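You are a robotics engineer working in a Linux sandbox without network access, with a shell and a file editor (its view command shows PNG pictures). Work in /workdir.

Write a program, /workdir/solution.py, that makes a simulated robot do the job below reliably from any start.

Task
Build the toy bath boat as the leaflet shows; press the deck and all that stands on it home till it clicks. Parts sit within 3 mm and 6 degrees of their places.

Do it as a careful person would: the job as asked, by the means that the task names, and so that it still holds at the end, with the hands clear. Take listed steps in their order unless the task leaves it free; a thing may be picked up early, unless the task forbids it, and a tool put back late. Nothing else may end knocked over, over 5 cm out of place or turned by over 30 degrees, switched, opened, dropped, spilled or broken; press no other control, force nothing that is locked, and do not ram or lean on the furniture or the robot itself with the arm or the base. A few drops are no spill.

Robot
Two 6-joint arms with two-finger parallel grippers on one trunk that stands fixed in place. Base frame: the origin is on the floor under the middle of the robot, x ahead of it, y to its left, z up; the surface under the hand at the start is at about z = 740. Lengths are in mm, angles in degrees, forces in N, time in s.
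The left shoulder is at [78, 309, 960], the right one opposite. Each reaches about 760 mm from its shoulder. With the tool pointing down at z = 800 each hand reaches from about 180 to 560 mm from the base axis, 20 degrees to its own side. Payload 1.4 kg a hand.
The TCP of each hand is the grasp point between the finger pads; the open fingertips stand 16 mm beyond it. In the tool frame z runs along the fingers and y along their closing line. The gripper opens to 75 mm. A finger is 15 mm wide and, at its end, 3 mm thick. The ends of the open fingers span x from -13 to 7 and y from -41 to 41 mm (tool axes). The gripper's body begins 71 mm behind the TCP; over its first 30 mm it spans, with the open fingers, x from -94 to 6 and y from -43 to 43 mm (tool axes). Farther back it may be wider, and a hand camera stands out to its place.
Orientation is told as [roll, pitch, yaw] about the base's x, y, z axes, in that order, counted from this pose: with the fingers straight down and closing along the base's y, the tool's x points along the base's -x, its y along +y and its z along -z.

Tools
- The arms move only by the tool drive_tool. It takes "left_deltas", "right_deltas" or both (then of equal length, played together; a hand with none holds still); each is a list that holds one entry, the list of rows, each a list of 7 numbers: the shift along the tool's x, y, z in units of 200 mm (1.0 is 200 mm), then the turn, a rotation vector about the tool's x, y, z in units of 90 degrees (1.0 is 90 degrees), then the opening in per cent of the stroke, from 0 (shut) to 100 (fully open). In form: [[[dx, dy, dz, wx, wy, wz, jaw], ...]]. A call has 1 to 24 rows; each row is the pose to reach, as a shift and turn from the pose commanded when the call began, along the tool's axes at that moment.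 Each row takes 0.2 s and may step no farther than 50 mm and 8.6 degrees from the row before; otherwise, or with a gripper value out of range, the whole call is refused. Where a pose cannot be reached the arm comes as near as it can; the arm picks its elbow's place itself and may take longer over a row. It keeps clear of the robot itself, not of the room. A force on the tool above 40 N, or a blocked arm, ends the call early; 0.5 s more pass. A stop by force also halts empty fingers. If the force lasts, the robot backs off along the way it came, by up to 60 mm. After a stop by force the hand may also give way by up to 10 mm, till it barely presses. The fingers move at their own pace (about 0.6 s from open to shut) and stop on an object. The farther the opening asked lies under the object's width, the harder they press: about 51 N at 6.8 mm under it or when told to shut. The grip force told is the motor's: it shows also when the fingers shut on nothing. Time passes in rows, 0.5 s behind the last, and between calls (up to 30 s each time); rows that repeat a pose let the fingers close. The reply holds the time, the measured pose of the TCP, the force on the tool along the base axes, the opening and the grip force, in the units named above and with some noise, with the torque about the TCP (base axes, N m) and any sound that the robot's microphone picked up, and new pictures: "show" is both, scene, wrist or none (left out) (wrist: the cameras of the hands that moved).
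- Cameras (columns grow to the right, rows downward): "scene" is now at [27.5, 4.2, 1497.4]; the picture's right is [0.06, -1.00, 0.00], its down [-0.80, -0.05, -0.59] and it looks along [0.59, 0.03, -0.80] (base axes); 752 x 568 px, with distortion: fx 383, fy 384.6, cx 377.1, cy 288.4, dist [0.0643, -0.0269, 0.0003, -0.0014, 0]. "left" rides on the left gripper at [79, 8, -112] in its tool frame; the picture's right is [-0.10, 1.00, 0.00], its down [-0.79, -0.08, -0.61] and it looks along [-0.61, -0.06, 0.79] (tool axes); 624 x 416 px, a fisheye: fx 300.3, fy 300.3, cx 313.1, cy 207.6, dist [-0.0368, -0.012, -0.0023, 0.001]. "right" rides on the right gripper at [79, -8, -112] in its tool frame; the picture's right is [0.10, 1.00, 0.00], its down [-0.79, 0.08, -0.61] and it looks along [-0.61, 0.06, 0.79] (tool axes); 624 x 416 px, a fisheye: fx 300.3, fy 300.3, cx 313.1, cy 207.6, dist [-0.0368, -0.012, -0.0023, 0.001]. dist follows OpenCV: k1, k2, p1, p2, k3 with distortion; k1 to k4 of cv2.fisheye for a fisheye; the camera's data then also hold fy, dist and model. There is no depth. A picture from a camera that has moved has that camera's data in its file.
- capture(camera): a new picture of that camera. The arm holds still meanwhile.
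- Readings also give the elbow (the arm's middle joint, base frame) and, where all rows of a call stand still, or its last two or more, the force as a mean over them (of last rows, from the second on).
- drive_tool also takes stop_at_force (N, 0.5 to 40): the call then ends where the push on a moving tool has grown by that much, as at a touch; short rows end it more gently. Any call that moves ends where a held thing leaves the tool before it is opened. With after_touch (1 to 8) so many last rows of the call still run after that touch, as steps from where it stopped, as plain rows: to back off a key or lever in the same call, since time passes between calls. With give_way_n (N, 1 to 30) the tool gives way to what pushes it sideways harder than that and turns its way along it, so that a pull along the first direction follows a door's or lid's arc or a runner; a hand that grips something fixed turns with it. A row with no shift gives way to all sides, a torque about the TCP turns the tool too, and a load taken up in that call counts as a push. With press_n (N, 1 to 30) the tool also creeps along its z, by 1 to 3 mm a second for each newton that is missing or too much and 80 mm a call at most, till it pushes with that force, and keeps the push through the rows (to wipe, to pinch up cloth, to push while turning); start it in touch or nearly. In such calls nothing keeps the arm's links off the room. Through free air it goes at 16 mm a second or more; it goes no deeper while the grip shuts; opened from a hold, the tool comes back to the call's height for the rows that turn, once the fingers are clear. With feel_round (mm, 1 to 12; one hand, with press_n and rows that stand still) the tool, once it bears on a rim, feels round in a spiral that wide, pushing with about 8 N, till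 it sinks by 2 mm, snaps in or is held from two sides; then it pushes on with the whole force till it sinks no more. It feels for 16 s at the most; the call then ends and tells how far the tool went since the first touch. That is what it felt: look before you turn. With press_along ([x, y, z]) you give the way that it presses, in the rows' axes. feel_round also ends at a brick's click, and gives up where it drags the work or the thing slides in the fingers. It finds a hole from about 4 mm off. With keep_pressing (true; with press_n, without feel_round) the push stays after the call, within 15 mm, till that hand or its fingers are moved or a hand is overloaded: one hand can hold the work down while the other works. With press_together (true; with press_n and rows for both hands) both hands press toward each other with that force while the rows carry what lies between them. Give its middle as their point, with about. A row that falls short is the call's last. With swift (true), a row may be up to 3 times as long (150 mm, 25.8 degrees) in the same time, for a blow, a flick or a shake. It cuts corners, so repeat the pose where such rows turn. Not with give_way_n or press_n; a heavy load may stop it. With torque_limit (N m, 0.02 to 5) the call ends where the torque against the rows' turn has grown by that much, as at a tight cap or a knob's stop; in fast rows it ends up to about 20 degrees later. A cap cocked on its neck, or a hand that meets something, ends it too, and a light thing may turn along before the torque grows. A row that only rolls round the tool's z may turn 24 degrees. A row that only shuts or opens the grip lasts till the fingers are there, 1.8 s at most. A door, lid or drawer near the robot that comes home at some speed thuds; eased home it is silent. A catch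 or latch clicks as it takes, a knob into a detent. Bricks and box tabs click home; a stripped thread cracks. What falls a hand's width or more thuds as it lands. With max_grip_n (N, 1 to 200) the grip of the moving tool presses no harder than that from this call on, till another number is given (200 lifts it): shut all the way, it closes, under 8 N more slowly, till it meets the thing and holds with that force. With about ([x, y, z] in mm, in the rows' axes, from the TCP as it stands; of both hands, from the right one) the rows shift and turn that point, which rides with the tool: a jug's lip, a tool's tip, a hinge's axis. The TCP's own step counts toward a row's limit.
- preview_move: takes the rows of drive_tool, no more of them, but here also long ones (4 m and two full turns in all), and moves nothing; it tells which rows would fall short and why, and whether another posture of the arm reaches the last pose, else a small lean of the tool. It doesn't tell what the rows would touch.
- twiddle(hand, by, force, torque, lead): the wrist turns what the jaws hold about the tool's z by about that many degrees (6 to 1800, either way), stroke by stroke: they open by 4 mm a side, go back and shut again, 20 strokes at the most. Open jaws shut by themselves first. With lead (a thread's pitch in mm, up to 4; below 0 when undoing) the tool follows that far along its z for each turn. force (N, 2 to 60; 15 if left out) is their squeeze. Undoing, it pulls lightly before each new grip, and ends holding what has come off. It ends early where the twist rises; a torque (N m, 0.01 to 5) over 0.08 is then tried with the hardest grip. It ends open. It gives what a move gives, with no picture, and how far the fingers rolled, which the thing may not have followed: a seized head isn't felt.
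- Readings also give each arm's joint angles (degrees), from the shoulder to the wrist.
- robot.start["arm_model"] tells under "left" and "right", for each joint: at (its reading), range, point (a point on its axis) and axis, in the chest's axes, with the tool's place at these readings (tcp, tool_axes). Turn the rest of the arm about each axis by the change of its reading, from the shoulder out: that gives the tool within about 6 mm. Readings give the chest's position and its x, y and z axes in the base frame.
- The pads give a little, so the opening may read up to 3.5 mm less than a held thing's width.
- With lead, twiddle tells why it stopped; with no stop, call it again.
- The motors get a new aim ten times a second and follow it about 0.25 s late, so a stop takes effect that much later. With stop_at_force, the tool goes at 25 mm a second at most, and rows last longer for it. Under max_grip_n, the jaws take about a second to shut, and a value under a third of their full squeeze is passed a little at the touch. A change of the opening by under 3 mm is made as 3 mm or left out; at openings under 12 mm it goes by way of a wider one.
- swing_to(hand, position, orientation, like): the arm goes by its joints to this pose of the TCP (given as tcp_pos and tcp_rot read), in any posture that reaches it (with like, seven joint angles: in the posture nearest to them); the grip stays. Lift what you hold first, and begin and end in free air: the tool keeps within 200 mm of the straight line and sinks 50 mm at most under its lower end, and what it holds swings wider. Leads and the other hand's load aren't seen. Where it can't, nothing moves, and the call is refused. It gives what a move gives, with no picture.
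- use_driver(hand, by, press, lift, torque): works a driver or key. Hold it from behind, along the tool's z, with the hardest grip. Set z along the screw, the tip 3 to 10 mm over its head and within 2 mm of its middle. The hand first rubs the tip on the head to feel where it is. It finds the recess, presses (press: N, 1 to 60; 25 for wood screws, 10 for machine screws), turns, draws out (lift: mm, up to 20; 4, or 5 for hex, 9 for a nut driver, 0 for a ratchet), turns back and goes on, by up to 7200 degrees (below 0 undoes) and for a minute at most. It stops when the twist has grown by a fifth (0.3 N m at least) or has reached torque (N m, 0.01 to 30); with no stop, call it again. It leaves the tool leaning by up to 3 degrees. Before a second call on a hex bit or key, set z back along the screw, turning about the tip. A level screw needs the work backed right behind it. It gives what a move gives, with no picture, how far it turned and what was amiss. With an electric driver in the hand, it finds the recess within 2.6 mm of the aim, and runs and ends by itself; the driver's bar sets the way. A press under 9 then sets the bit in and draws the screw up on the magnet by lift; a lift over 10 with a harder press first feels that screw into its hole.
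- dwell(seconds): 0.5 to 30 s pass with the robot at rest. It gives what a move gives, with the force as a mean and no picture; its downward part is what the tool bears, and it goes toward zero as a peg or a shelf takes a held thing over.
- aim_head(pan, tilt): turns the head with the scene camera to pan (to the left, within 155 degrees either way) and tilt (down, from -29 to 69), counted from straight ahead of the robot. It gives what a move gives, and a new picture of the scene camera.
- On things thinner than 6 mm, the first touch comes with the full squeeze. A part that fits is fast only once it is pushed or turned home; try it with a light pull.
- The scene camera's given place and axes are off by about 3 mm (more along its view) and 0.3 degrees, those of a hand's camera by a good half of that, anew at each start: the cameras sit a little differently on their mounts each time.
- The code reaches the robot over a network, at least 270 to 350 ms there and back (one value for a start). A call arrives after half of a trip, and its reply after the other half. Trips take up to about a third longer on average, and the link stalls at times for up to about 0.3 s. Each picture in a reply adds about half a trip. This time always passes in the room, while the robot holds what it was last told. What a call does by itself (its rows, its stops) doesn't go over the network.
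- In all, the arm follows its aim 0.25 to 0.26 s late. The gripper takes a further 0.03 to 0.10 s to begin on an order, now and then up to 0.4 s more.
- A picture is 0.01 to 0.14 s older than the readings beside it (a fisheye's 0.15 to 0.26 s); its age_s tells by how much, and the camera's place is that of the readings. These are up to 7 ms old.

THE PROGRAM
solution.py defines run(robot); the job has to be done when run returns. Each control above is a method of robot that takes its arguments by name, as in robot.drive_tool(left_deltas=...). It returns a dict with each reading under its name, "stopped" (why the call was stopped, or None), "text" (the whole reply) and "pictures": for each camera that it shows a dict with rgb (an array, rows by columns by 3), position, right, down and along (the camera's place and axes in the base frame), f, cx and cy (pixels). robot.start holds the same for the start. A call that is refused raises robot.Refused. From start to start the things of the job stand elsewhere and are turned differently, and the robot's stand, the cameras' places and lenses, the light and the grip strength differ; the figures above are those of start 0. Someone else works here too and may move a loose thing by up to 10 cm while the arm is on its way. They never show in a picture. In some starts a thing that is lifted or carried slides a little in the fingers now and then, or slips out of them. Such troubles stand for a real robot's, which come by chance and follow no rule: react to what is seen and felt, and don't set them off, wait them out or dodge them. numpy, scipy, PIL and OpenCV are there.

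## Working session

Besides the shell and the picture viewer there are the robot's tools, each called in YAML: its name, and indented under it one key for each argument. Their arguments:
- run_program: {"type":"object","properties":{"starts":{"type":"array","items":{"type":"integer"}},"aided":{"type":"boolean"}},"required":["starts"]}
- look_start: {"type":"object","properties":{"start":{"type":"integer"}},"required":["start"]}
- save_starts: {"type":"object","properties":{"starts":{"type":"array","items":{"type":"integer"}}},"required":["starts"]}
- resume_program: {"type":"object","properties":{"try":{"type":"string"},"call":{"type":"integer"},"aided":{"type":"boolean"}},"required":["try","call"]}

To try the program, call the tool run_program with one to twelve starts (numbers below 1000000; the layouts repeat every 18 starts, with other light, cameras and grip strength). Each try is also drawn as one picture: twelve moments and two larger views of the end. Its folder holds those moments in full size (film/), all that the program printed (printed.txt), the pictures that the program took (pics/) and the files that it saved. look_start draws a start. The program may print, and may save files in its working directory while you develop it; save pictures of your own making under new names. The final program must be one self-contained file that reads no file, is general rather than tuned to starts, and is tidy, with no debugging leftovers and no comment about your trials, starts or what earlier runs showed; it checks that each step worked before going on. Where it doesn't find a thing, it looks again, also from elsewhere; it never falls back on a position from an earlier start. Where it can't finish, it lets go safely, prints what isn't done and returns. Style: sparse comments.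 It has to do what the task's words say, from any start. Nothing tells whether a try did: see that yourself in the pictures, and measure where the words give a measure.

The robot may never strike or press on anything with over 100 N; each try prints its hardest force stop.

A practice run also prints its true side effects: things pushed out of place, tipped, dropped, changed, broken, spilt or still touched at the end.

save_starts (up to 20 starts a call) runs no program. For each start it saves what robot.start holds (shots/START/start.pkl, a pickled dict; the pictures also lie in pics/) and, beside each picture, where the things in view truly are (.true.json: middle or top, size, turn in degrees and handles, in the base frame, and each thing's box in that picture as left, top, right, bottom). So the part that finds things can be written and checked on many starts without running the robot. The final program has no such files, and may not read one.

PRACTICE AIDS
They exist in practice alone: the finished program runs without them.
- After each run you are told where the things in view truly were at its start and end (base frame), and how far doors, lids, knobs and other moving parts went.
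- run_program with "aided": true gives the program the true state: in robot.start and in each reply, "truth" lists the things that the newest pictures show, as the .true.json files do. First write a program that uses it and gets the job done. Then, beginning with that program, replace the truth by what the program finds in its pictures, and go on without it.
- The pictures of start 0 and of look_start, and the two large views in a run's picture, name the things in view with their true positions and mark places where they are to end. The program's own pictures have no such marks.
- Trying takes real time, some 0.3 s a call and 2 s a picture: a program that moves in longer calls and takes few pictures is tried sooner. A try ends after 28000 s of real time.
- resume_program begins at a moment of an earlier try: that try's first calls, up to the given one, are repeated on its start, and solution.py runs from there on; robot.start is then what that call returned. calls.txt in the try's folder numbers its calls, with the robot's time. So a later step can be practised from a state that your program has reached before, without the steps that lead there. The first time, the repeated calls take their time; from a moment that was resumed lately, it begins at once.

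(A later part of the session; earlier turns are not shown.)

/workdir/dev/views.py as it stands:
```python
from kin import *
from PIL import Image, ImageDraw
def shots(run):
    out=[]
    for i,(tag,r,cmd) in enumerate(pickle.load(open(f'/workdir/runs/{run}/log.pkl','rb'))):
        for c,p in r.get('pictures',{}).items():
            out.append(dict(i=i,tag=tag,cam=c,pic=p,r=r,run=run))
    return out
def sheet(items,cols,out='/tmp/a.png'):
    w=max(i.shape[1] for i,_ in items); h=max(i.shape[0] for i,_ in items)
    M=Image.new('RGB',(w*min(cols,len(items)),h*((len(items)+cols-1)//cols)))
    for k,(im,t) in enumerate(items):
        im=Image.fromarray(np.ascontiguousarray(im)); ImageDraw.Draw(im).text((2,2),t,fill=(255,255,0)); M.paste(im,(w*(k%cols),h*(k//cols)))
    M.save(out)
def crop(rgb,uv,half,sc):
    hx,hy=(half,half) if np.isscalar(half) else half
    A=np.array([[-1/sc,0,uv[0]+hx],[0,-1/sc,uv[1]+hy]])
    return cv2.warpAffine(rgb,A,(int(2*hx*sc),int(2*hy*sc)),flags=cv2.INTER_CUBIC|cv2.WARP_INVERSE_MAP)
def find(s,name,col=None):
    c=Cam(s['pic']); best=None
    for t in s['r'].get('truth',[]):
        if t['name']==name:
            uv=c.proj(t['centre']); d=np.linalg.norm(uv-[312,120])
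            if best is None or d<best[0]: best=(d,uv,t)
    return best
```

run_program:
  starts: [251,246,236,248,237,238,239,240,241,247,249,250]

```text
start 251: the program ran to its end; ended at 1883 s after 1189 calls; force stops 0; side effects: none; picture: runs/034_start251/film.png
truly, at the start (base frame, mm): red boat hull middle [392.0, 263.0, 760.0], turned 36.0 degrees; steel ballast block middle [234.0, 662.0, 749.0], turned 60.0 degrees; green paddle axle middle [269.0, 506.0, 765.0], turned 161.0 degrees; orange life ring middle [641.0, 387.0, 744.0], turned 15.0 degrees; orange life ring middle [351.0, 612.0, 744.0], turned 144.0 degrees; beige boat deck middle [542.0, 290.0, 757.0], turned -93.0 degrees; black bollard middle [632.0, 432.0, 748.0], turned -166.0 degrees; black bollard middle [496.0, 544.0, 748.0], turned 27.0 degrees; white cabin middle [270.0, -125.0, 758.0], turned 164.0 degrees; blue wheelhouse middle [436.0, 15.0, 753.0], turned 66.0 degrees; red roof middle [371.0, 132.0, 749.0], turned -52.0 degrees; green beacon middle [681.0, -76.0, 749.0], turned -95.0 degrees; white mast middle [623.0, 90.0, 795.0], turned -112.0 degrees; blue pennant middle [607.0, 272.0, 744.0], turned 91.0 degrees; yellow smokestack middle [489.0, -107.0, 749.0], turned -85.0 degrees; yellow smokestack middle [252.0, 8.0, 749.0], turned -178.0 degrees
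truly, at the end (base frame, mm): red boat hull middle [327.0, -3.0, 760.0], turned -178.0 degrees; green paddle axle middle [342.0, -3.0, 769.0], turned 3.0 degrees; orange life ring middle [407.0, 0.0, 800.0], turned -127.0 degrees; beige boat deck middle [327.0, -3.0, 790.0], turned -178.0 degrees; black bollard middle [286.0, -21.0, 794.0], turned -32.0 degrees; black bollard middle [285.0, 11.0, 794.0], turned 100.0 degrees; white cabin middle [345.0, -2.0, 804.0], turned -178.0 degrees; blue wheelhouse middle [321.0, -3.0, 830.0], turned -177.0 degrees; red roof middle [321.0, -3.0, 850.0], turned 3.0 degrees; green beacon middle [321.0, -3.0, 860.0], turned 34.0 degrees; white mast middle [256.0, -6.0, 831.0], turned -69.0 degrees; blue pennant middle [269.0, -6.0, 877.0], turned -177.0 degrees; yellow smokestack middle [373.0, -1.0, 834.0], turned -97.0 degrees; yellow smokestack middle [349.0, -2.0, 834.0], turned -138.0 degrees
The boat is built.

start 246: the program ran to its end; ended at 1975 s after 1283 calls; force stops 0; side effects: none; picture: runs/034_start246/film.png
truly, at the start (base frame, mm): red boat hull middle [406.0, 270.0, 760.0], turned 40.0 degrees; steel ballast block middle [478.0, 575.0, 749.0], turned -33.0 degrees; green paddle axle middle [632.0, 677.0, 765.0], turned 149.0 degrees; orange life ring middle [613.0, 423.0, 744.0], turned 101.0 degrees; orange life ring middle [623.0, 486.0, 744.0], turned 107.0 degrees; beige boat deck middle [603.0, 274.0, 757.0], turned 85.0 degrees; black bollard middle [415.0, 463.0, 748.0], turned 17.0 degrees; black bollard middle [487.0, 409.0, 748.0], turned 124.0 degrees; white cabin middle [708.0, 213.0, 758.0], turned -95.0 degrees; blue wheelhouse middle [535.0, -159.0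, 753.0], turned 33.0 degrees; red roof middle [505.0, 19.0, 749.0], turned -14.0 degrees; green beacon middle [524.0, 85.0, 749.0], turned 100.0 degrees; white mast middle [678.0, 56.0, 795.0], turned -99.0 degrees; blue pennant middle [476.0, -157.0, 744.0], turned 117.0 degrees; yellow smokestack middle [564.0, 121.0, 749.0], turned -4.0 degrees; yellow smokestack middle [328.0, 106.0, 749.0], turned -144.0 degrees
truly, at the end (base frame, mm): red boat hull middle [327.0, -8.0, 760.0], turned 176.0 degrees; green paddle axle middle [341.0, -10.0, 769.0], turned -4.0 degrees; orange life ring middle [407.0, -14.0, 800.0], turned -82.0 degrees; beige boat deck middle [327.0, -8.0, 790.0], turned 176.0 degrees; black bollard middle [287.0, 11.0, 794.0], turned 81.0 degrees; black bollard middle [285.0, -21.0, 794.0], turned -158.0 degrees; white cabin middle [345.0, -9.0, 804.0], turned 176.0 degrees; blue wheelhouse middle [321.0, -8.0, 830.0], turned 176.0 degrees; red roof middle [321.0, -8.0, 850.0], turned -4.0 degrees; green beacon middle [321.0, -8.0, 860.0], turned -136.0 degrees; white mast middle [256.0, -3.0, 831.0], turned -94.0 degrees; blue pennant middle [269.0, -4.0, 877.0], turned 176.0 degrees; yellow smokestack middle [349.0, -10.0, 834.0], turned -24.0 degrees; yellow smokestack middle [372.0, -11.0, 834.0], turned -163.0 degrees
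The boat is built.

start 236: the program ran to its end; ended at 1725 s after 1092 calls; force stops 0; side effects: none; picture: runs/034_start236/film.png
truly, at the start (base frame, mm): red boat hull middle [363.0, 205.0, 760.0], turned -178.0 degrees; steel ballast block middle [477.0, 332.0, 749.0], turned 56.0 degrees; green paddle axle middle [455.0, 533.0, 765.0], turned -8.0 degrees; orange life ring middle [651.0, 315.0, 744.0], turned -92.0 degrees; orange life ring middle [449.0, 625.0, 744.0], turned 142.0 degrees; beige boat deck middle [569.0, 248.0, 757.0], turned -91.0 degrees; black bollard middle [502.0, 393.0, 748.0], turned -59.0 degrees; black bollard middle [421.0, 310.0, 748.0], turned 154.0 degrees; white cabin middle [440.0, 107.0, 758.0], turned 12.0 degrees; blue wheelhouse middle [720.0, 255.0, 753.0], turned 35.0 degrees; red roof middle [643.0, 223.0, 749.0], turned -20.0 degrees; green beacon middle [358.0, -56.0, 749.0], turned -49.0 degrees; white mast middle [546.0, 5.0, 795.0], turned -103.0 degrees; blue pennant middle [631.0, -41.0, 744.0], turned -145.0 degrees; yellow smokestack middle [335.0, 124.0, 749.0], turned -103.0 degrees; yellow smokestack middle [447.0, -35.0, 749.0], turned 158.0 degrees
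truly, at the end (base frame, mm): red boat hull middle [330.0, 1.0, 760.0], turned 178.0 degrees; green paddle axle middle [344.0, 1.0, 769.0], turned 178.0 degrees; orange life ring middle [410.0, -2.0, 800.0], turned 47.0 degrees; beige boat deck middle [330.0, 1.0, 790.0], turned 178.0 degrees; black bollard middle [289.0, 19.0, 794.0], turned -165.0 degrees; black bollard middle [288.0, -13.0, 794.0], turned -114.0 degrees; white cabin middle [347.0, 1.0, 804.0], turned 178.0 degrees; blue wheelhouse middle [323.0, 2.0, 830.0], turned 177.0 degrees; red roof middle [323.0, 2.0, 850.0], turned -3.0 degrees; green beacon middle [323.0, 2.0, 860.0], turned -60.0 degrees; white mast middle [258.0, 4.0, 831.0], turned -60.0 degrees; blue pennant middle [272.0, 3.0, 877.0], turned 178.0 degrees; yellow smokestack middle [375.0, -1.0, 834.0], turned -162.0 degrees; yellow smokestack middle [351.0, 0.0, 834.0], turned -176.0 degrees
The boat is built.

start 248: the program ran to its end; ended at 1840 s after 1152 calls; force stops 0; side effects: none; picture: runs/034_start248/film.png
truly, at the start (base frame, mm): red boat hull middle [360.0, 239.0, 760.0], turned -157.0 degrees; steel ballast block middle [630.0, 216.0, 749.0], turned 119.0 degrees; green paddle axle middle [601.0, 491.0, 765.0], turned 132.0 degrees; orange life ring middle [482.0, 450.0, 744.0], turned 22.0 degrees; orange life ring middle [404.0, 394.0, 744.0], turned 32.0 degrees; beige boat deck middle [529.0, 194.0, 757.0], turned 97.0 degrees; black bollard middle [632.0, 357.0, 748.0], turned 163.0 degrees; black bollard middle [586.0, 414.0, 748.0], turned -137.0 degrees; white cabin middle [356.0, -97.0, 758.0], turned 123.0 degrees; blue wheelhouse middle [501.0, -253.0, 753.0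], turned -155.0 degrees; red roof middle [447.0, -165.0, 749.0], turned -62.0 degrees; green beacon middle [401.0, 22.0, 749.0], turned 136.0 degrees; white mast middle [528.0, -51.0, 795.0], turned -91.0 degrees; blue pennant middle [625.0, 31.0, 744.0], turned 134.0 degrees; yellow smokestack middle [657.0, -182.0, 749.0], turned -93.0 degrees; yellow smokestack middle [303.0, -175.0, 749.0], turned -173.0 degrees
truly, at the end (base frame, mm): red boat hull middle [325.0, -4.0, 760.0], turned -180.0 degrees; green paddle axle middle [340.0, -3.0, 769.0], turned 0.0 degrees; orange life ring middle [404.0, -4.0, 800.0], turned 142.0 degrees; beige boat deck middle [325.0, -4.0, 790.0], turned -180.0 degrees; black bollard middle [283.0, -20.0, 794.0], turned -54.0 degrees; black bollard middle [283.0, 12.0, 794.0], turned -36.0 degrees; white cabin middle [342.0, -4.0, 804.0], turned 180.0 degrees; blue wheelhouse middle [318.0, -4.0, 830.0], turned 180.0 degrees; red roof middle [318.0, -4.0, 850.0], turned 0.0 degrees; green beacon middle [318.0, -4.0, 860.0], turned -91.0 degrees; white mast middle [253.0, -4.0, 831.0], turned 133.0 degrees; blue pennant middle [267.0, -4.0, 877.0], turned -180.0 degrees; yellow smokestack middle [346.0, -4.0, 834.0], turned 173.0 degrees; yellow smokestack middle [370.0, -4.0, 834.0], turned 63.0 degrees
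The boat is built.

start 237: the program ran to its end; ended at 2110 s after 1249 calls; force stops 0; side effects: none; picture: runs/034_start237/film.png
truly, at the start (base frame, mm): red boat hull middle [353.0, 207.0, 760.0], turned -160.0 degrees; steel ballast block middle [507.0, 556.0, 749.0], turned 69.0 degrees; green paddle axle middle [508.0, 414.0, 765.0], turned -129.0 degrees; orange life ring middle [680.0, 62.0, 744.0], turned 81.0 degrees; orange life ring middle [425.0, 493.0, 744.0], turned 93.0 degrees; beige boat deck middle [515.0, 73.0, 757.0], turned -96.0 degrees; black bollard middle [566.0, 228.0, 748.0], turned 45.0 degrees; black bollard middle [439.0, 308.0, 748.0], turned 149.0 degrees; white cabin middle [405.0, -8.0, 758.0], turned -80.0 degrees; blue wheelhouse middle [503.0, -111.0, 753.0], turned 85.0 degrees; red roof middle [624.0, 195.0, 749.0], turned 91.0 degrees; green beacon middle [581.0, -264.0, 749.0], turned -166.0 degrees; white mast middle [608.0, -76.0, 795.0], turned -81.0 degrees; blue pennant middle [470.0, -245.0, 744.0], turned -74.0 degrees; yellow smokestack middle [758.0, 71.0, 749.0], turned 42.0 degrees; yellow smokestack middle [425.0, -124.0, 749.0], turned 16.0 degrees
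truly, at the end (base frame, mm): red boat hull middle [331.0, -2.0, 760.0], turned 178.0 degrees; green paddle axle middle [346.0, -4.0, 769.0], turned 179.0 degrees; orange life ring middle [411.0, -5.0, 800.0], turned -160.0 degrees; beige boat deck middle [331.0, -2.0, 790.0], turned 178.0 degrees; black bollard middle [289.0, -17.0, 794.0], turned 150.0 degrees; black bollard middle [290.0, 15.0, 794.0], turned -122.0 degrees; white cabin middle [349.0, -3.0, 804.0], turned 178.0 degrees; blue wheelhouse middle [325.0, -2.0, 830.0], turned 178.0 degrees; red roof middle [325.0, -2.0, 850.0], turned -2.0 degrees; green beacon middle [325.0, -2.0, 860.0], turned 91.0 degrees; white mast middle [260.0, 0.0, 831.0], turned -7.0 degrees; blue pennant middle [274.0, -1.0, 877.0], turned 179.0 degrees; yellow smokestack middle [353.0, -3.0, 834.0], turned -47.0 degrees; yellow smokestack middle [377.0, -4.0, 834.0], turned -169.0 degrees
Setback: something is in the way under the stack
The boat is built.

start 238: the program ran to its end; ended at 2038 s after 1265 calls; force stops 0; side effects: none; picture: runs/034_start238/film.png
truly, at the start (base frame, mm): red boat hull middle [549.0, 84.0, 760.0], turned -91.0 degrees; steel ballast block middle [415.0, 5.0, 749.0], turned 28.0 degrees; green paddle axle middle [426.0, 514.0, 765.0], turned -62.0 degrees; orange life ring middle [341.0, 194.0, 744.0], turned -147.0 degrees; orange life ring middle [372.0, 330.0, 744.0], turned -131.0 degrees; beige boat deck middle [722.0, 280.0, 757.0], turned -21.0 degrees; black bollard middle [454.0, 147.0, 748.0], turned -129.0 degrees; black bollard middle [673.0, 161.0, 748.0], turned -158.0 degrees; white cabin middle [307.0, -13.0, 758.0], turned 28.0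 degrees; blue wheelhouse middle [688.0, 21.0, 753.0], turned 3.0 degrees; red roof middle [390.0, -135.0, 749.0], turned 121.0 degrees; green beacon middle [593.0, -222.0, 749.0], turned 105.0 degrees; white mast middle [577.0, -86.0, 795.0], turned -53.0 degrees; blue pennant middle [675.0, -179.0, 744.0], turned 25.0 degrees; yellow smokestack middle [568.0, -282.0, 749.0], turned -56.0 degrees; yellow smokestack middle [381.0, -308.0, 749.0], turned -165.0 degrees
truly, at the end (base frame, mm): red boat hull middle [330.0, -5.0, 760.0], turned 180.0 degrees; green paddle axle middle [344.0, -5.0, 769.0], turned 179.0 degrees; orange life ring middle [410.0, -6.0, 800.0], turned -19.0 degrees; beige boat deck middle [330.0, -5.0, 790.0], turned 180.0 degrees; black bollard middle [288.0, -21.0, 794.0], turned -13.0 degrees; black bollard middle [289.0, 11.0, 794.0], turned -5.0 degrees; white cabin middle [347.0, -5.0, 804.0], turned 180.0 degrees; blue wheelhouse middle [323.0, -5.0, 830.0], turned 179.0 degrees; red roof middle [323.0, -5.0, 850.0], turned 180.0 degrees; green beacon middle [323.0, -5.0, 860.0], turned -20.0 degrees; white mast middle [259.0, -5.0, 831.0], turned -32.0 degrees; blue pennant middle [272.0, -5.0, 877.0], turned 180.0 degrees; yellow smokestack middle [351.0, -5.0, 834.0], turned -167.0 degrees; yellow smokestack middle [375.0, -6.0, 834.0], turned -174.0 degrees
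The boat is built.

start 239: the program ran to its end; ended at 1783 s after 1101 calls; force stops 0; side effects: none; picture: runs/034_start239/film.png
truly, at the start (base frame, mm): red boat hull middle [675.0, -60.0, 760.0], turned -48.0 degrees; steel ballast block middle [509.0, -48.0, 749.0], turned -10.0 degrees; green paddle axle middle [378.0, 288.0, 765.0], turned 15.0 degrees; orange life ring middle [525.0, 152.0, 744.0], turned -10.0 degrees; orange life ring middle [554.0, 225.0, 744.0], turned 102.0 degrees; beige boat deck middle [412.0, -9.0, 757.0], turned -93.0 degrees; black bollard middle [468.0, 159.0, 748.0], turned -146.0 degrees; black bollard middle [563.0, 67.0, 748.0], turned 133.0 degrees; white cabin middle [426.0, -235.0, 758.0], turned -151.0 degrees; blue wheelhouse middle [445.0, -397.0, 753.0], turned -69.0 degrees; red roof middle [496.0, -110.0, 749.0], turned -68.0 degrees; green beacon middle [534.0, -253.0, 749.0], turned 53.0 degrees; white mast middle [688.0, -269.0, 795.0], turned -101.0 degrees; blue pennant middle [528.0, -434.0, 744.0], turned -10.0 degrees; yellow smokestack middle [613.0, -195.0, 749.0], turned -40.0 degrees; yellow smokestack middle [523.0, -338.0, 749.0], turned 86.0 degrees
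truly, at the end (base frame, mm): red boat hull middle [334.0, 1.0, 760.0], turned 180.0 degrees; green paddle axle middle [349.0, 1.0, 769.0], turned 0.0 degrees; orange life ring middle [414.0, 0.0, 791.0], turned -45.0 degrees; orange life ring middle [413.0, 1.0, 800.0], turned 52.0 degrees; beige boat deck middle [334.0, 1.0, 790.0], turned 180.0 degrees; black bollard middle [292.0, -14.0, 794.0], turned -33.0 degrees; black bollard middle [293.0, 18.0, 794.0], turned -40.0 degrees; white cabin middle [352.0, 1.0, 804.0], turned 179.0 degrees; blue wheelhouse middle [328.0, 1.0, 830.0], turned 179.0 degrees; red roof middle [328.0, 1.0, 850.0], turned -1.0 degrees; green beacon middle [328.0, 1.0, 860.0], turned 137.0 degrees; white mast middle [263.0, 2.0, 831.0], turned -89.0 degrees; blue pennant middle [276.0, 2.0, 877.0], turned -180.0 degrees; yellow smokestack middle [380.0, 1.0, 834.0], turned -165.0 degrees; yellow smokestack middle [356.0, 1.0, 834.0], turned -171.0 degrees
Setback: the axle is not where it was
The boat is built.

start 240: the program ran to its end; ended at 1843 s after 1178 calls; force stops 0; side effects: none; picture: runs/034_start240/film.png
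truly, at the start (base frame, mm): red boat hull middle [314.0, -145.0, 760.0], turned 87.0 degrees; steel ballast block middle [563.0, 158.0, 749.0], turned -163.0 degrees; green paddle axle middle [609.0, 321.0, 765.0], turned 77.0 degrees; orange life ring middle [458.0, 78.0, 744.0], turned -24.0 degrees; orange life ring middle [657.0, -8.0, 744.0], turned -71.0 degrees; beige boat deck middle [564.0, -57.0, 757.0], turned -104.0 degrees; black bollard middle [323.0, 321.0, 748.0], turned 122.0 degrees; black bollard middle [430.0, -29.0, 748.0], turned 21.0 degrees; white cabin middle [301.0, -375.0, 758.0], turned -93.0 degrees; blue wheelhouse middle [658.0, -133.0, 753.0], turned 73.0 degrees; red roof middle [381.0, -41.0, 749.0], turned 4.0 degrees; green beacon middle [275.0, -292.0, 749.0], turned 157.0 degrees; white mast middle [621.0, -234.0, 795.0], turned -81.0 degrees; blue pennant middle [499.0, -334.0, 744.0], turned 160.0 degrees; yellow smokestack middle [393.0, -271.0, 749.0], turned 45.0 degrees; yellow smokestack middle [628.0, -400.0, 749.0], turned 21.0 degrees
truly, at the end (base frame, mm): red boat hull middle [332.0, 0.0, 760.0], turned -178.0 degrees; green paddle axle middle [347.0, 0.0, 769.0], turned 1.0 degrees; orange life ring middle [412.0, 3.0, 800.0], turned 13.0 degrees; beige boat deck middle [332.0, 0.0, 790.0], turned -178.0 degrees; black bollard middle [290.0, 15.0, 794.0], turned 118.0 degrees; black bollard middle [291.0, -17.0, 794.0], turned 106.0 degrees; white cabin middle [350.0, 1.0, 804.0], turned -178.0 degrees; blue wheelhouse middle [326.0, 0.0, 830.0], turned -179.0 degrees; red roof middle [326.0, 0.0, 850.0], turned 1.0 degrees; green beacon middle [326.0, 0.0, 860.0], turned 153.0 degrees; white mast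 middle [261.0, -2.0, 831.0], turned 1.0 degrees; blue pennant middle [274.0, -1.0, 877.0], turned -178.0 degrees; yellow smokestack middle [378.0, 2.0, 834.0], turned -170.0 degrees; yellow smokestack middle [354.0, 1.0, 834.0], turned -158.0 degrees
Setback: the ring is not where it was
The boat is built.

start 241: the program ran to its end; ended at 1843 s after 1179 calls; force stops 0; side effects: none; picture: runs/034_start241/film.png
truly, at the start (base frame, mm): red boat hull middle [520.0, -193.0, 760.0], turned -1.0 degrees; steel ballast block middle [296.0, 35.0, 749.0], turned -89.0 degrees; green paddle axle middle [289.0, 329.0, 765.0], turned -7.0 degrees; orange life ring middle [598.0, 59.0, 744.0], turned -140.0 degrees; orange life ring middle [400.0, -24.0, 744.0], turned -145.0 degrees; beige boat deck middle [566.0, -51.0, 757.0], turned -161.0 degrees; black bollard middle [402.0, 85.0, 748.0], turned 17.0 degrees; black bollard middle [534.0, 76.0, 748.0], turned 84.0 degrees; white cabin middle [331.0, -243.0, 758.0], turned -32.0 degrees; blue wheelhouse middle [330.0, -43.0, 753.0], turned 87.0 degrees; red roof middle [316.0, -408.0, 749.0], turned -117.0 degrees; green beacon middle [440.0, -528.0, 749.0], turned -44.0 degrees; white mast middle [594.0, -312.0, 795.0], turned -93.0 degrees; blue pennant middle [526.0, -370.0, 744.0], turned 173.0 degrees; yellow smokestack middle [350.0, -484.0, 749.0], turned -55.0 degrees; yellow smokestack middle [437.0, -279.0, 749.0], turned 99.0 degrees
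truly, at the end (base frame, mm): red boat hull middle [323.0, 1.0, 760.0], turned 179.0 degrees; green paddle axle middle [338.0, 0.0, 769.0], turned 179.0 degrees; orange life ring middle [403.0, 0.0, 800.0], turned 30.0 degrees; beige boat deck middle [323.0, 1.0, 790.0], turned 179.0 degrees; black bollard middle [282.0, -15.0, 794.0], turned 141.0 degrees; black bollard middle [282.0, 17.0, 794.0], turned 5.0 degrees; white cabin middle [341.0, 0.0, 804.0], turned 179.0 degrees; blue wheelhouse middle [317.0, 1.0, 830.0], turned 179.0 degrees; red roof middle [317.0, 1.0, 850.0], turned 179.0 degrees; green beacon middle [317.0, 1.0, 860.0], turned -113.0 degrees; white mast middle [252.0, 2.0, 831.0], turned 150.0 degrees; blue pennant middle [266.0, 2.0, 877.0], turned 180.0 degrees; yellow smokestack middle [345.0, 0.0, 834.0], turned -164.0 degrees; yellow smokestack middle [369.0, 0.0, 834.0], turned -174.0 degrees
Setback: the left arm stopped: stopped in row 5 (left hand): the held thing left the tool; the commanded pose is now the measured one
Setback: the jaws missed the pennant
The boat is built.

start 247: the program ran to its end; ended at 1787 s after 1140 calls; force stops 0; side effects: none; picture: runs/034_start247/film.png
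truly, at the start (base frame, mm): red boat hull middle [425.0, -68.0, 760.0], turned -90.0 degrees; steel ballast block middle [416.0, 95.0, 749.0], turned 146.0 degrees; green paddle axle middle [505.0, 184.0, 765.0], turned -85.0 degrees; orange life ring middle [392.0, 255.0, 744.0], turned 131.0 degrees; orange life ring middle [293.0, -77.0, 744.0], turned 90.0 degrees; beige boat deck middle [500.0, -53.0, 757.0], turned -90.0 degrees; black bollard middle [341.0, 402.0, 748.0], turned -159.0 degrees; black bollard middle [318.0, 58.0, 748.0], turned 10.0 degrees; white cabin middle [278.0, -171.0, 758.0], turned -98.0 degrees; blue wheelhouse middle [383.0, -210.0, 753.0], turned 12.0 degrees; red roof middle [590.0, -452.0, 749.0], turned -86.0 degrees; green beacon middle [215.0, -129.0, 749.0], turned 130.0 degrees; white mast middle [498.0, -296.0, 795.0], turned -77.0 degrees; blue pennant middle [616.0, -80.0, 744.0], turned -51.0 degrees; yellow smokestack middle [586.0, 67.0, 749.0], turned -49.0 degrees; yellow smokestack middle [399.0, -317.0, 749.0], turned -147.0 degrees
truly, at the end (base frame, mm): red boat hull middle [331.0, -2.0, 760.0], turned -180.0 degrees; green paddle axle middle [346.0, -1.0, 769.0], turned -180.0 degrees; orange life ring middle [410.0, -1.0, 800.0], turned -81.0 degrees; beige boat deck middle [331.0, -2.0, 790.0], turned -180.0 degrees; black bollard middle [289.0, 14.0, 794.0], turned -123.0 degrees; black bollard middle [290.0, -18.0, 794.0], turned 45.0 degrees; white cabin middle [348.0, -1.0, 804.0], turned -180.0 degrees; blue wheelhouse middle [324.0, -2.0, 830.0], turned -180.0 degrees; red roof middle [324.0, -2.0, 850.0], turned 0.0 degrees; green beacon middle [324.0, -2.0, 860.0], turned 80.0 degrees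; white mast middle [259.0, -2.0, 831.0], turned -165.0 degrees; blue pennant middle [273.0, -2.0, 877.0], turned -179.0 degrees; yellow smokestack middle [376.0, -1.0, 834.0], turned 154.0 degrees; yellow smokestack middle [352.0, -1.0, 834.0], turned -23.0 degrees; peg board middle [506.0, -335.0, 750.0], turned -77.0 degrees
Setback: the bollard is not where it was
The boat is built.

start 249: the program ran to its end; ended at 2276 s after 1383 calls; force stops 0; side effects: none; picture: runs/034_start249/film.png
truly, at the start (base frame, mm): red boat hull middle [469.0, 124.0, 760.0], turned 93.0 degrees; steel ballast block middle [716.0, 209.0, 749.0], turned 105.0 degrees; green paddle axle middle [680.0, 477.0, 765.0], turned 81.0 degrees; orange life ring middle [571.0, 238.0, 744.0], turned 25.0 degrees; orange life ring middle [284.0, 322.0, 744.0], turned -19.0 degrees; beige boat deck middle [612.0, 17.0, 757.0], turned 98.0 degrees; black bollard middle [547.0, 368.0, 748.0], turned 135.0 degrees; black bollard middle [542.0, 287.0, 748.0], turned -159.0 degrees; white cabin middle [526.0, -333.0, 758.0], turned -129.0 degrees; blue wheelhouse middle [697.0, -19.0, 753.0], turned 40.0 degrees; red roof middle [767.0, -115.0, 749.0], turned 68.0 degrees; green beacon middle [404.0, -25.0, 749.0], turned 35.0 degrees; white mast middle [593.0, -160.0, 795.0], turned -93.0 degrees; blue pennant middle [332.0, -236.0, 744.0], turned -65.0 degrees; yellow smokestack middle [671.0, -256.0, 749.0], turned -78.0 degrees; yellow smokestack middle [347.0, 31.0, 749.0], turned -167.0 degrees
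truly, at the end (base frame, mm): red boat hull middle [332.0, -6.0, 760.0], turned 177.0 degrees; green paddle axle middle [347.0, -6.0, 769.0], turned -3.0 degrees; orange life ring middle [411.0, -11.0, 800.0], turned -29.0 degrees; beige boat deck middle [332.0, -6.0, 790.0], turned 177.0 degrees; black bollard middle [292.0, 13.0, 794.0], turned 25.0 degrees; black bollard middle [290.0, -19.0, 794.0], turned -62.0 degrees; white cabin middle [350.0, -7.0, 804.0], turned 176.0 degrees; blue wheelhouse middle [326.0, -5.0, 830.0], turned -4.0 degrees; red roof middle [326.0, -5.0, 850.0], turned 176.0 degrees; green beacon middle [326.0, -5.0, 860.0], turned 86.0 degrees; white mast middle [261.0, -1.0, 831.0], turned -74.0 degrees; blue pennant middle [275.0, -2.0, 877.0], turned 177.0 degrees; yellow smokestack middle [354.0, -7.0, 834.0], turned 144.0 degrees; yellow smokestack middle [378.0, -9.0, 834.0], turned 175.0 degrees
Setback: the beacon is not where it was
The boat is built.

start 250: the program ran to its end; ended at 1850 s after 1170 calls; force stops 0; side effects: none; picture: runs/034_start250/film.png
truly, at the start (base frame, mm): red boat hull middle [325.0, -160.0, 760.0], turned -173.0 degrees; steel ballast block middle [575.0, 248.0, 749.0], turned 6.0 degrees; green paddle axle middle [404.0, 377.0, 765.0], turned 19.0 degrees; orange life ring middle [290.0, 177.0, 744.0], turned -161.0 degrees; orange life ring middle [405.0, 257.0, 744.0], turned 144.0 degrees; beige boat deck middle [483.0, 34.0, 757.0], turned -157.0 degrees; black bollard middle [303.0, 282.0, 748.0], turned 63.0 degrees; black bollard middle [346.0, 186.0, 748.0], turned 95.0 degrees; white cabin middle [303.0, 42.0, 758.0], turned -108.0 degrees; blue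 wheelhouse middle [631.0, -240.0, 753.0], turned -80.0 degrees; red roof middle [608.0, -103.0, 749.0], turned -98.0 degrees; green beacon middle [500.0, -91.0, 749.0], turned 76.0 degrees; white mast middle [550.0, -190.0, 795.0], turned -90.0 degrees; blue pennant middle [440.0, -296.0, 744.0], turned 56.0 degrees; yellow smokestack middle [211.0, -264.0, 749.0], turned -40.0 degrees; yellow smokestack middle [297.0, -69.0, 749.0], turned -136.0 degrees
truly, at the end (base frame, mm): red boat hull middle [329.0, -2.0, 760.0], turned 179.0 degrees; green paddle axle middle [343.0, -3.0, 769.0], turned 180.0 degrees; orange life ring middle [408.0, -2.0, 791.0], turned -96.0 degrees; orange life ring middle [409.0, -3.0, 800.0], turned -79.0 degrees; beige boat deck middle [329.0, -2.0, 790.0], turned 179.0 degrees; black bollard middle [288.0, 15.0, 794.0], turned 63.0 degrees; black bollard middle [288.0, -17.0, 794.0], turned -179.0 degrees; white cabin middle [347.0, -2.0, 804.0], turned 179.0 degrees; blue wheelhouse middle [323.0, -2.0, 830.0], turned 179.0 degrees; red roof middle [323.0, -2.0, 850.0], turned 179.0 degrees; green beacon middle [323.0, -2.0, 860.0], turned 148.0 degrees; white mast middle [258.0, -1.0, 831.0], turned 153.0 degrees; blue pennant middle [272.0, -1.0, 877.0], turned -180.0 degrees; yellow smokestack middle [351.0, -2.0, 834.0], turned -174.0 degrees; yellow smokestack middle [375.0, -2.0, 834.0], turned -165.0 degrees
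Setback: the axle is not where it was
The boat is built.
```

```bash
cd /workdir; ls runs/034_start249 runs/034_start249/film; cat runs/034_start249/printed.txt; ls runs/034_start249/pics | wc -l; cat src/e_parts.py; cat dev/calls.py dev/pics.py
```

```text
runs/034_start249:
calls.txt
film
film.png
pics
printed.txt
solution.py

runs/034_start249/film:
00_0s.png
01_61s.png
02_185s.png
03_343s.png
04_618s.png
05_772s.png
06_1119s.png
07_1445s.png
08_1700s.png
09_1803s.png
10_2022s.png
11_2276s.png
Setback: the beacon is not where it was
The boat is built.
504


# ---------------------------------------------------------------- the parts and their places

X_AXIS, Y_AXIS = np.eye(3)[:2]
DEEP, SHORT = (0.0, 0.0, 5.5), (0.4, 0.0, 10.5)
# Points on the pads that may meet a hold, with what they cost; with the pads' very corners, a finger may graze the table.
CORNERS = ((4.9, 0.0, 14.0), (-4.7, 0.0, 13.4))
PAD_POINTS = {DEEP: 0.0, SHORT: 0.4, (3.2, 0.0, 12.0): 1.2, (-3.5, 0.0, 11.5): 1.2, (0.4, 0.0, 13.0): 2.5, CORNERS[0]: 5.0, CORNERS[1]: 5.0}

# A hold: its middle, the line the jaws close along (None round the part's z), its width and what it costs.
Hold = collections.namedtuple("Hold", "middle axis width cost")
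# A kind of part: how many turns about z look alike (0: all), its pad point for fitting, and its holds, that for fitting first.
Kind = collections.namedtuple("Kind", "symmetry pad holds")
KINDS = {
    "hull": Kind(1, DEEP, [Hold((x, 0, 30), Y_AXIS, 58, abs(x) / 60) for x in (0, -40, 32, -80)] + [Hold((-100.8, 0, 33), X_AXIS, 3, 3)]),
    "ballast": Kind(2, SHORT, [Hold((0, 0, 13.5), Y_AXIS, 22, 0), Hold((0, 0, 11), X_AXIS, 40, 0.3)]),
    "axle": Kind(2, SHORT, [Hold((0, y, 0), X_AXIS, 5, 0) for y in (8, -8, 0)] + [Hold((0, y, 12), Y_AXIS, 14, 2) for y in (38, -38)]),
    "deck": Kind(1, SHORT, [Hold((-12, 0, 18.8), Y_AXIS, 28.4, 0), Hold((-10, 0, 10), Y_AXIS, 58, 0.2), Hold((-17.1, 0, 18.4), X_AXIS, 66.4, 0.8),
                            Hold((-79.5, 0, 28), None, 11.4, 4)]),
    "bollard": Kind(0, DEEP, [Hold((0, 0, 13), None, 15, 0)]),
    "ring": Kind(0, SHORT, [Hold((0, 0, 6.6), None, 32, 0)]),
    "cabin": Kind(1, DEEP, [Hold((0, 0, 22), Y_AXIS, 40, 0), Hold((24.2, 0, 33.5), X_AXIS, 15.8, 2), Hold((-4.1, 0, 33.5), None, 9.8, 4)]),
    "stack": Kind(0, DEEP, [Hold((0, 0, 35), None, 18, 0.5), Hold((0, 0, 24), None, 18, 0), Hold((0, 0, 6), None, 18, 1.5)]),
    "wheelhouse": Kind(1, DEEP, [Hold((0, 0, 19), Y_AXIS, 36, 0), Hold((0, 0, 17), X_AXIS, 26, 0), Hold((0, 0, 16), UP, 32, 3)]),
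    "roof": Kind(2, SHORT, [Hold((0, 0, 6.6), Y_AXIS, 44, 0), Hold((0, 0, 6.6), X_AXIS, 30, 0), Hold((0, 0, 16), None, 5.6, 3)]),
    "beacon": Kind(0, SHORT, [Hold((0, 0, 7), None, 15, 0)]),
    "mast": Kind(0, DEEP, [Hold((0, 0, 46), None, 9.4, 0)]),
    "pennant": Kind(1, DEEP, [Hold((0, 0, 14), None, 12, 0), Hold((0, 0, 10.5), UP, 21, 0)]),
    "board": Kind(2, None, []),
}

REVERSIBLE = ("ballast", "axle", "ring")
APT_TO_LIE = ("stack", "wheelhouse", "pennant")
MAST_PEGS = ((-40.5, 0, 9.8), (40.5, 0, 9.8))

# A step of the leaflet: the part, the step it stands on, its place there, the height at which it first meets that, whether it clicks.
Step = collections.namedtuple("Step", "kind on place entry clicks")
STEPS = {
    "ballast": Step("ballast", "hull", (28.2, 0, 3.6), 6.0, False),
    "axle": Step("axle", "hull", (-14.1, 0, 28.9), 13.6, False),
    "deck": Step("deck", "hull", (0, 0, 32.7), 8.0, True),
    "port bollard": Step("bollard", "deck", (42.2, 16.1, 12.8), 6.6, True),
    "starboard bollard": Step("bollard", "deck", (42.2, -16.1, 12.8), 6.6, True),
    "lower ring": Step("ring", "deck", (-79.5, 0, 12.8), 20.8, False),
    "upper ring": Step("ring", "deck", (-79.5, 0, 21.9), 11.7, False),
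    "cabin": Step("cabin", "deck", (-17.1, 0, 12.8), 8.0, True),
    "aft stack": Step("stack", "cabin", (-28.2, 0, 28.1), 8.0, True),
    "fore stack": Step("stack", "cabin", (-4.1, 0, 28.1), 8.0, True),
    "wheelhouse": Step("wheelhouse", "cabin", (24.2, 0, 28.1), 7.7, True),
    "roof": Step("roof", "wheelhouse", (0, 0, 25.9), 6.1, True),
    "beacon": Step("beacon", "roof", (0, 0, 10.8), 8.2, True),
    "mast": Step("mast", "deck", (72.4, 0, 12.8), 10.6, True),
    "pennant": Step("pennant", "mast", (0, 0, 80.4), 9.6, True),
}

# A grasp: the tool's pose in the part's axes, and the hold it uses.
Grasp = collections.namedtuple("Grasp", "T hold pad cost")


def grasp(hold, closing, approach, pad, cost=0.0):
    R = np.c_[np.cross(closing, approach), closing, approach]
    return Grasp(pose(hold.middle - R @ pad, R), hold, pad, cost + hold.cost)


def likenesses(kind):
    n = KINDS[kind].symmetry or 24
    return [pose(R=rot("z", 360 * k / n)) for k in range(n)]


def apart(kind, A, B):
    """By how many degrees two poses of a part differ in looks."""
    R = A[:3, :3].T @ B[:3, :3]
    if not KINDS[kind].symmetry:
        return angle(R[2], UP)
    return min(np.degrees(np.linalg.norm(rotvec(R @ alike[:3, :3]))) for alike in likenesses(kind))


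@functools.lru_cache(maxsize=None)
def fitting_grasps(kind):
    """Grasps from straight above with the jaws across the boat (along it for the axle), in the axes of the part's place."""
    _, pad, holds = KINDS[kind]
    if kind == "axle":
        return [grasp(hold, s * X_AXIS, -UP, pad) for hold, s in zip(holds, (1, -1))]
    turns = (0, 180, 45, -45) if kind in ("ring", "stack") else (0, 180)
    return [grasp(holds[0], rot("z", a) @ -Y_AXIS, -UP, pad, abs(a) % 180 / 150) for a in turns]


@functools.lru_cache(maxsize=None)
def all_grasps(kind):
    grasps = []
    for hold in KINDS[kind].holds:
        lines = [rot("z", a) @ X_AXIS for a in np.arange(0, 360, 7.5)] if hold.axis is None else [hold.axis, -hold.axis]
        for closing in lines:
            for a in np.radians(np.arange(0, 360, 5)):
                approach = turn(closing * a) @ (X_AXIS if closing[2] else -UP)
                grasps += [grasp(hold, closing, approach, pad, cost) for pad, cost in PAD_POINTS.items()]
    return grasps, np.array([g.T for g in grasps]), np.array([g.cost for g in grasps])


@functools.lru_cache(maxsize=None)
def rests(kind):
    """The ways in which a part can lie on the table, upright first."""
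    found = []
    for down in [-UP] + [s * axis for axis in (X_AXIS, Y_AXIS) for s in (-1, 1)] + [UP]:
        R = SHAPES[kind].toppled(aligning(down, -UP))
        alike = [T[:3, :3] @ R[2] * s for T in likenesses(kind) for s in ((1, -1) if kind in REVERSIBLE else (1,))]
        if all(angle(up, other[2]) > 25 for up in alike for other in found):
            found.append(R)
    return found


def resting(shape, R, xy):
    """The pose in which a shape so turned lies on the table with its middle over xy."""
    return pose(np.r_[xy[:2] - (R @ shape.middle)[:2], TABLE - (shape.extremes @ R[2]).min()], R)


def on_table(mm, degrees):
    return spread(mm, mm, 0.1, 0.1, 0.1, degrees)


class Part(Body):
    """A thing of the job; its state is lost, loose, held or fitted."""

    def __init__(self, kind, belief):
        super().__init__(SHAPES[kind], Frame(np.eye(4), None, belief, belief.grow(on_table(1, 1))))
        self.kind, self.state, self.fallen, self.edges, self.alarms = kind, "lost", False, 0.0, 0
        self.tried, self.fumbled = [], []
        self.support = self.grasp = self.origin = None

    @property
    def T(self):
        return self.frame.world()

    @property
    def middle(self):
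        return apply(self.T, self.shape.middle)

    @property
    def upright(self):
        return self.T[2, 2] > 0.95 or self.kind == "axle" and abs(self.T[2, 1]) < 0.2

    @property
    def ways(self):
        return rests(self.kind)[:None if self.fallen or self.kind in APT_TO_LIE else 1]

    def lay(self, T, mm, degrees):
        A = lever(-T[:3, :3] @ self.shape.middle)
        self.frame.reset(T, A @ on_table(mm, degrees) @ A.T)
        self.state = "loose"

    def lose(self):
        """The part has fallen, and may lie anywhere and on any side."""
        self.lay(self.T, 10, 10)
        self.state, self.fallen = "lost", True
import sys,glob
run,a,b=sys.argv[1],int(sys.argv[2]),int(sys.argv[3])
d=glob.glob(f'/workdir/runs/{run}*')[0]
pics=sorted({(int(f.split('/')[-1].split('_')[0]),f.split('_')[-1][:-4]) for f in glob.glob(d+'/pics/*.png')})
pics=[p for p in pics if p[0]>0]
k=0;last=0;out=[]
for line in open(d+'/calls.txt'):
    w=line.split()
    if len(w)<4 or not w[0].isdigit(): continue
    n,t,name=int(w[0]),float(w[1]),w[3]
    tag=''
    if name in('capture','aim_head'):
        tag=f'[{pics[k][0]} {pics[k][1]}]';k+=1
    if a<=n<=b: out.append(f'{n}:{tag or name[:5]}{t-last:.1f}')
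    last=t
print(' '.join(out))
import sys,glob,json,cv2,numpy as np
from views import sheet
def pic(run,n):
    f=glob.glob(f'/workdir/runs/{run}*/pics/{int(n):03d}_*.png')[0]; d=json.load(open(f[:-3]+'json')); d['rgb']=cv2.imread(f)[:,:,::-1].copy(); d['name']=f.split('/')[-1][:-4]; return d
if __name__=='__main__':
    it=[(p['rgb'][::-1,::-1] if 'scene' not in p['name'] else p['rgb'][76:492,64:688],p['name']) for p in (pic(sys.argv[1],n) for n in sys.argv[2:])]
    sheet(it,3)
```

View /workdir/runs/034_start249/film.png

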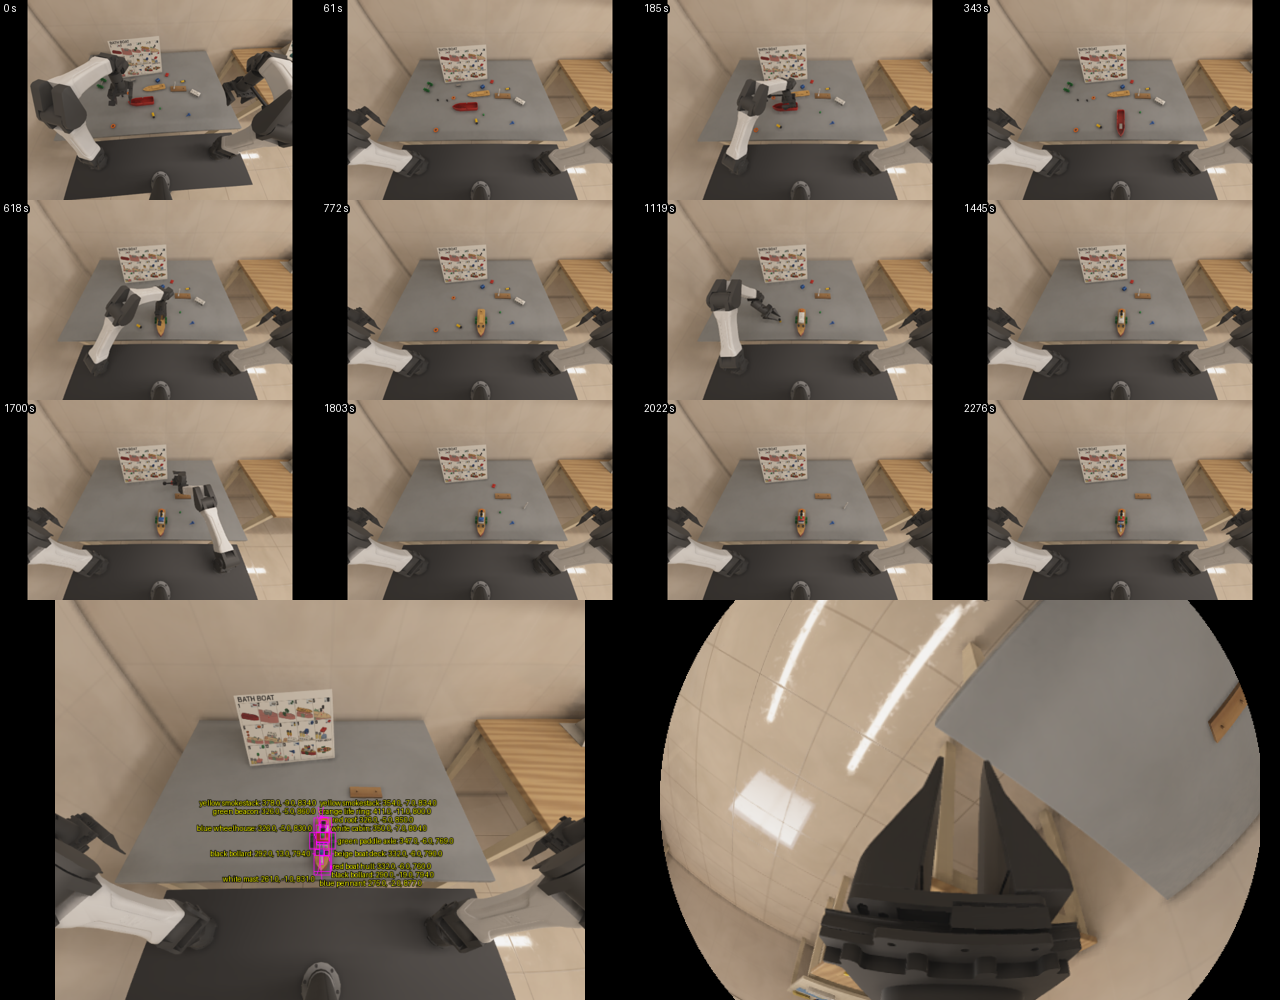

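```bash
cd /workdir; awk '$2>1430 && $2<1720 {print $1}' runs/034_start249/calls.txt | sed -n '1p;$p'; python dev/calls.py 034_start249 $(awk '$2+0>1430 && $2+0<1720 {print $1}' runs/034_start249/calls.txt | sed -n '1p;$p') | tr ' ' '\n' | paste -sd' ' | sed -E 's/[0-9]+:drive[0-9.]+/./g'; grep -n "wheelhouse" -A6 src/b_shapes.py | head -40
```

```text
879
1038
. . . . 883:[939 scene]0.4 . . 886:[942 left]0.3 . 888:[944 left]0.3 . . . 892:[948 left]0.3 . . . . . . . 900:[956 left]0.4 . . . 904:[960 left]0.3 . . . . . . . . . . 915:[971 left]0.3 . 917:[973 left]0.4 . 919:[975 left]0.4 . . 922:[978 left]0.3 . . . . . 928:[984 left]0.3 . . 931:[988 left]0.3 932:[989 left]0.7 . . . . . . . . . . . . 945:[1002 left]0.3 . 947:[1004 left]0.3 . 949:[1006 left]0.3 . . 952:[1009 left]0.3 . . . . . . . . . 962:[1019 left]0.3 . . . . 967:[1024 left]0.3 . . . . 972:[1029 left]0.3 . . . . . . . . . . . . . . 987:[1044 left]0.4 . . 990:[1048 scene]0.3 . 992:[1050 right]0.3 . 994:[1052 right]0.3 . 996:[1054 right]0.3 . . 999:[1057 right]0.4 . . . . . 1005:[1063 right]0.4 . . 1008:[1066 right]0.3 . . . . . . . . . 1018:[1076 right]0.3 . . . 1022:[1080 right]0.3 . 1024:[1082 right]0.3 . . . . . . . . . . . 1036:[1095 scene]0.4 . 1038:[1097 right]0.3
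190:    "wheelhouse": painted("blue", soft_box(13, 18, 0, 25.5, 2.3, 1), plug(0, 7.5, 11.7, 24, 32, 1))
191-    + painted("glass", box(0, 13.1, -12.8, 12.8, 12.7, 21.3), box(-9, 9, -18.1, 18.1, 12.7, 21.3)),
192-    "roof": painted("red", soft_box(15, 22, 0, 10.4, 3.7, 1), peg(0, 0, 2.8, 9, 19, 0.8)),
193-    "beacon": painted("green", lathe([(7.5, 0)] + [(7.5 * np.cos(e), 10.5 + 7.5 * np.sin(e)) for e in np.radians(range(0, 81, 20))])),
194-    "mast": painted("white", lathe([(7, 0), (7, 16.9), (4.7, 19.9)]), lathe([(4.7, 5), (4.7, 80.2)]), peg(0, 0, 3.1, 79, 90, 0.8)),
195-    "pennant": painted("blue", lathe([(6, 0), (6, 19), (4, 21)]), across(prism([(-5, 1.5), (-5, 19.5), (-34.3, 10.6)], -0.8, 0.8))),
196-    "board": painted("wood", box(-70, 70, -27.8, 27.8, 0, 9.8), *[peg(x, 0, 2.9, 9, 20, 0.8) for x in (-43, 43)]),
```

```bash
cd /workdir/dev; python pics.py 034_start249 942 944 948 956 960 971 973 975 978 984 988 989
```

```text
(no output)
```

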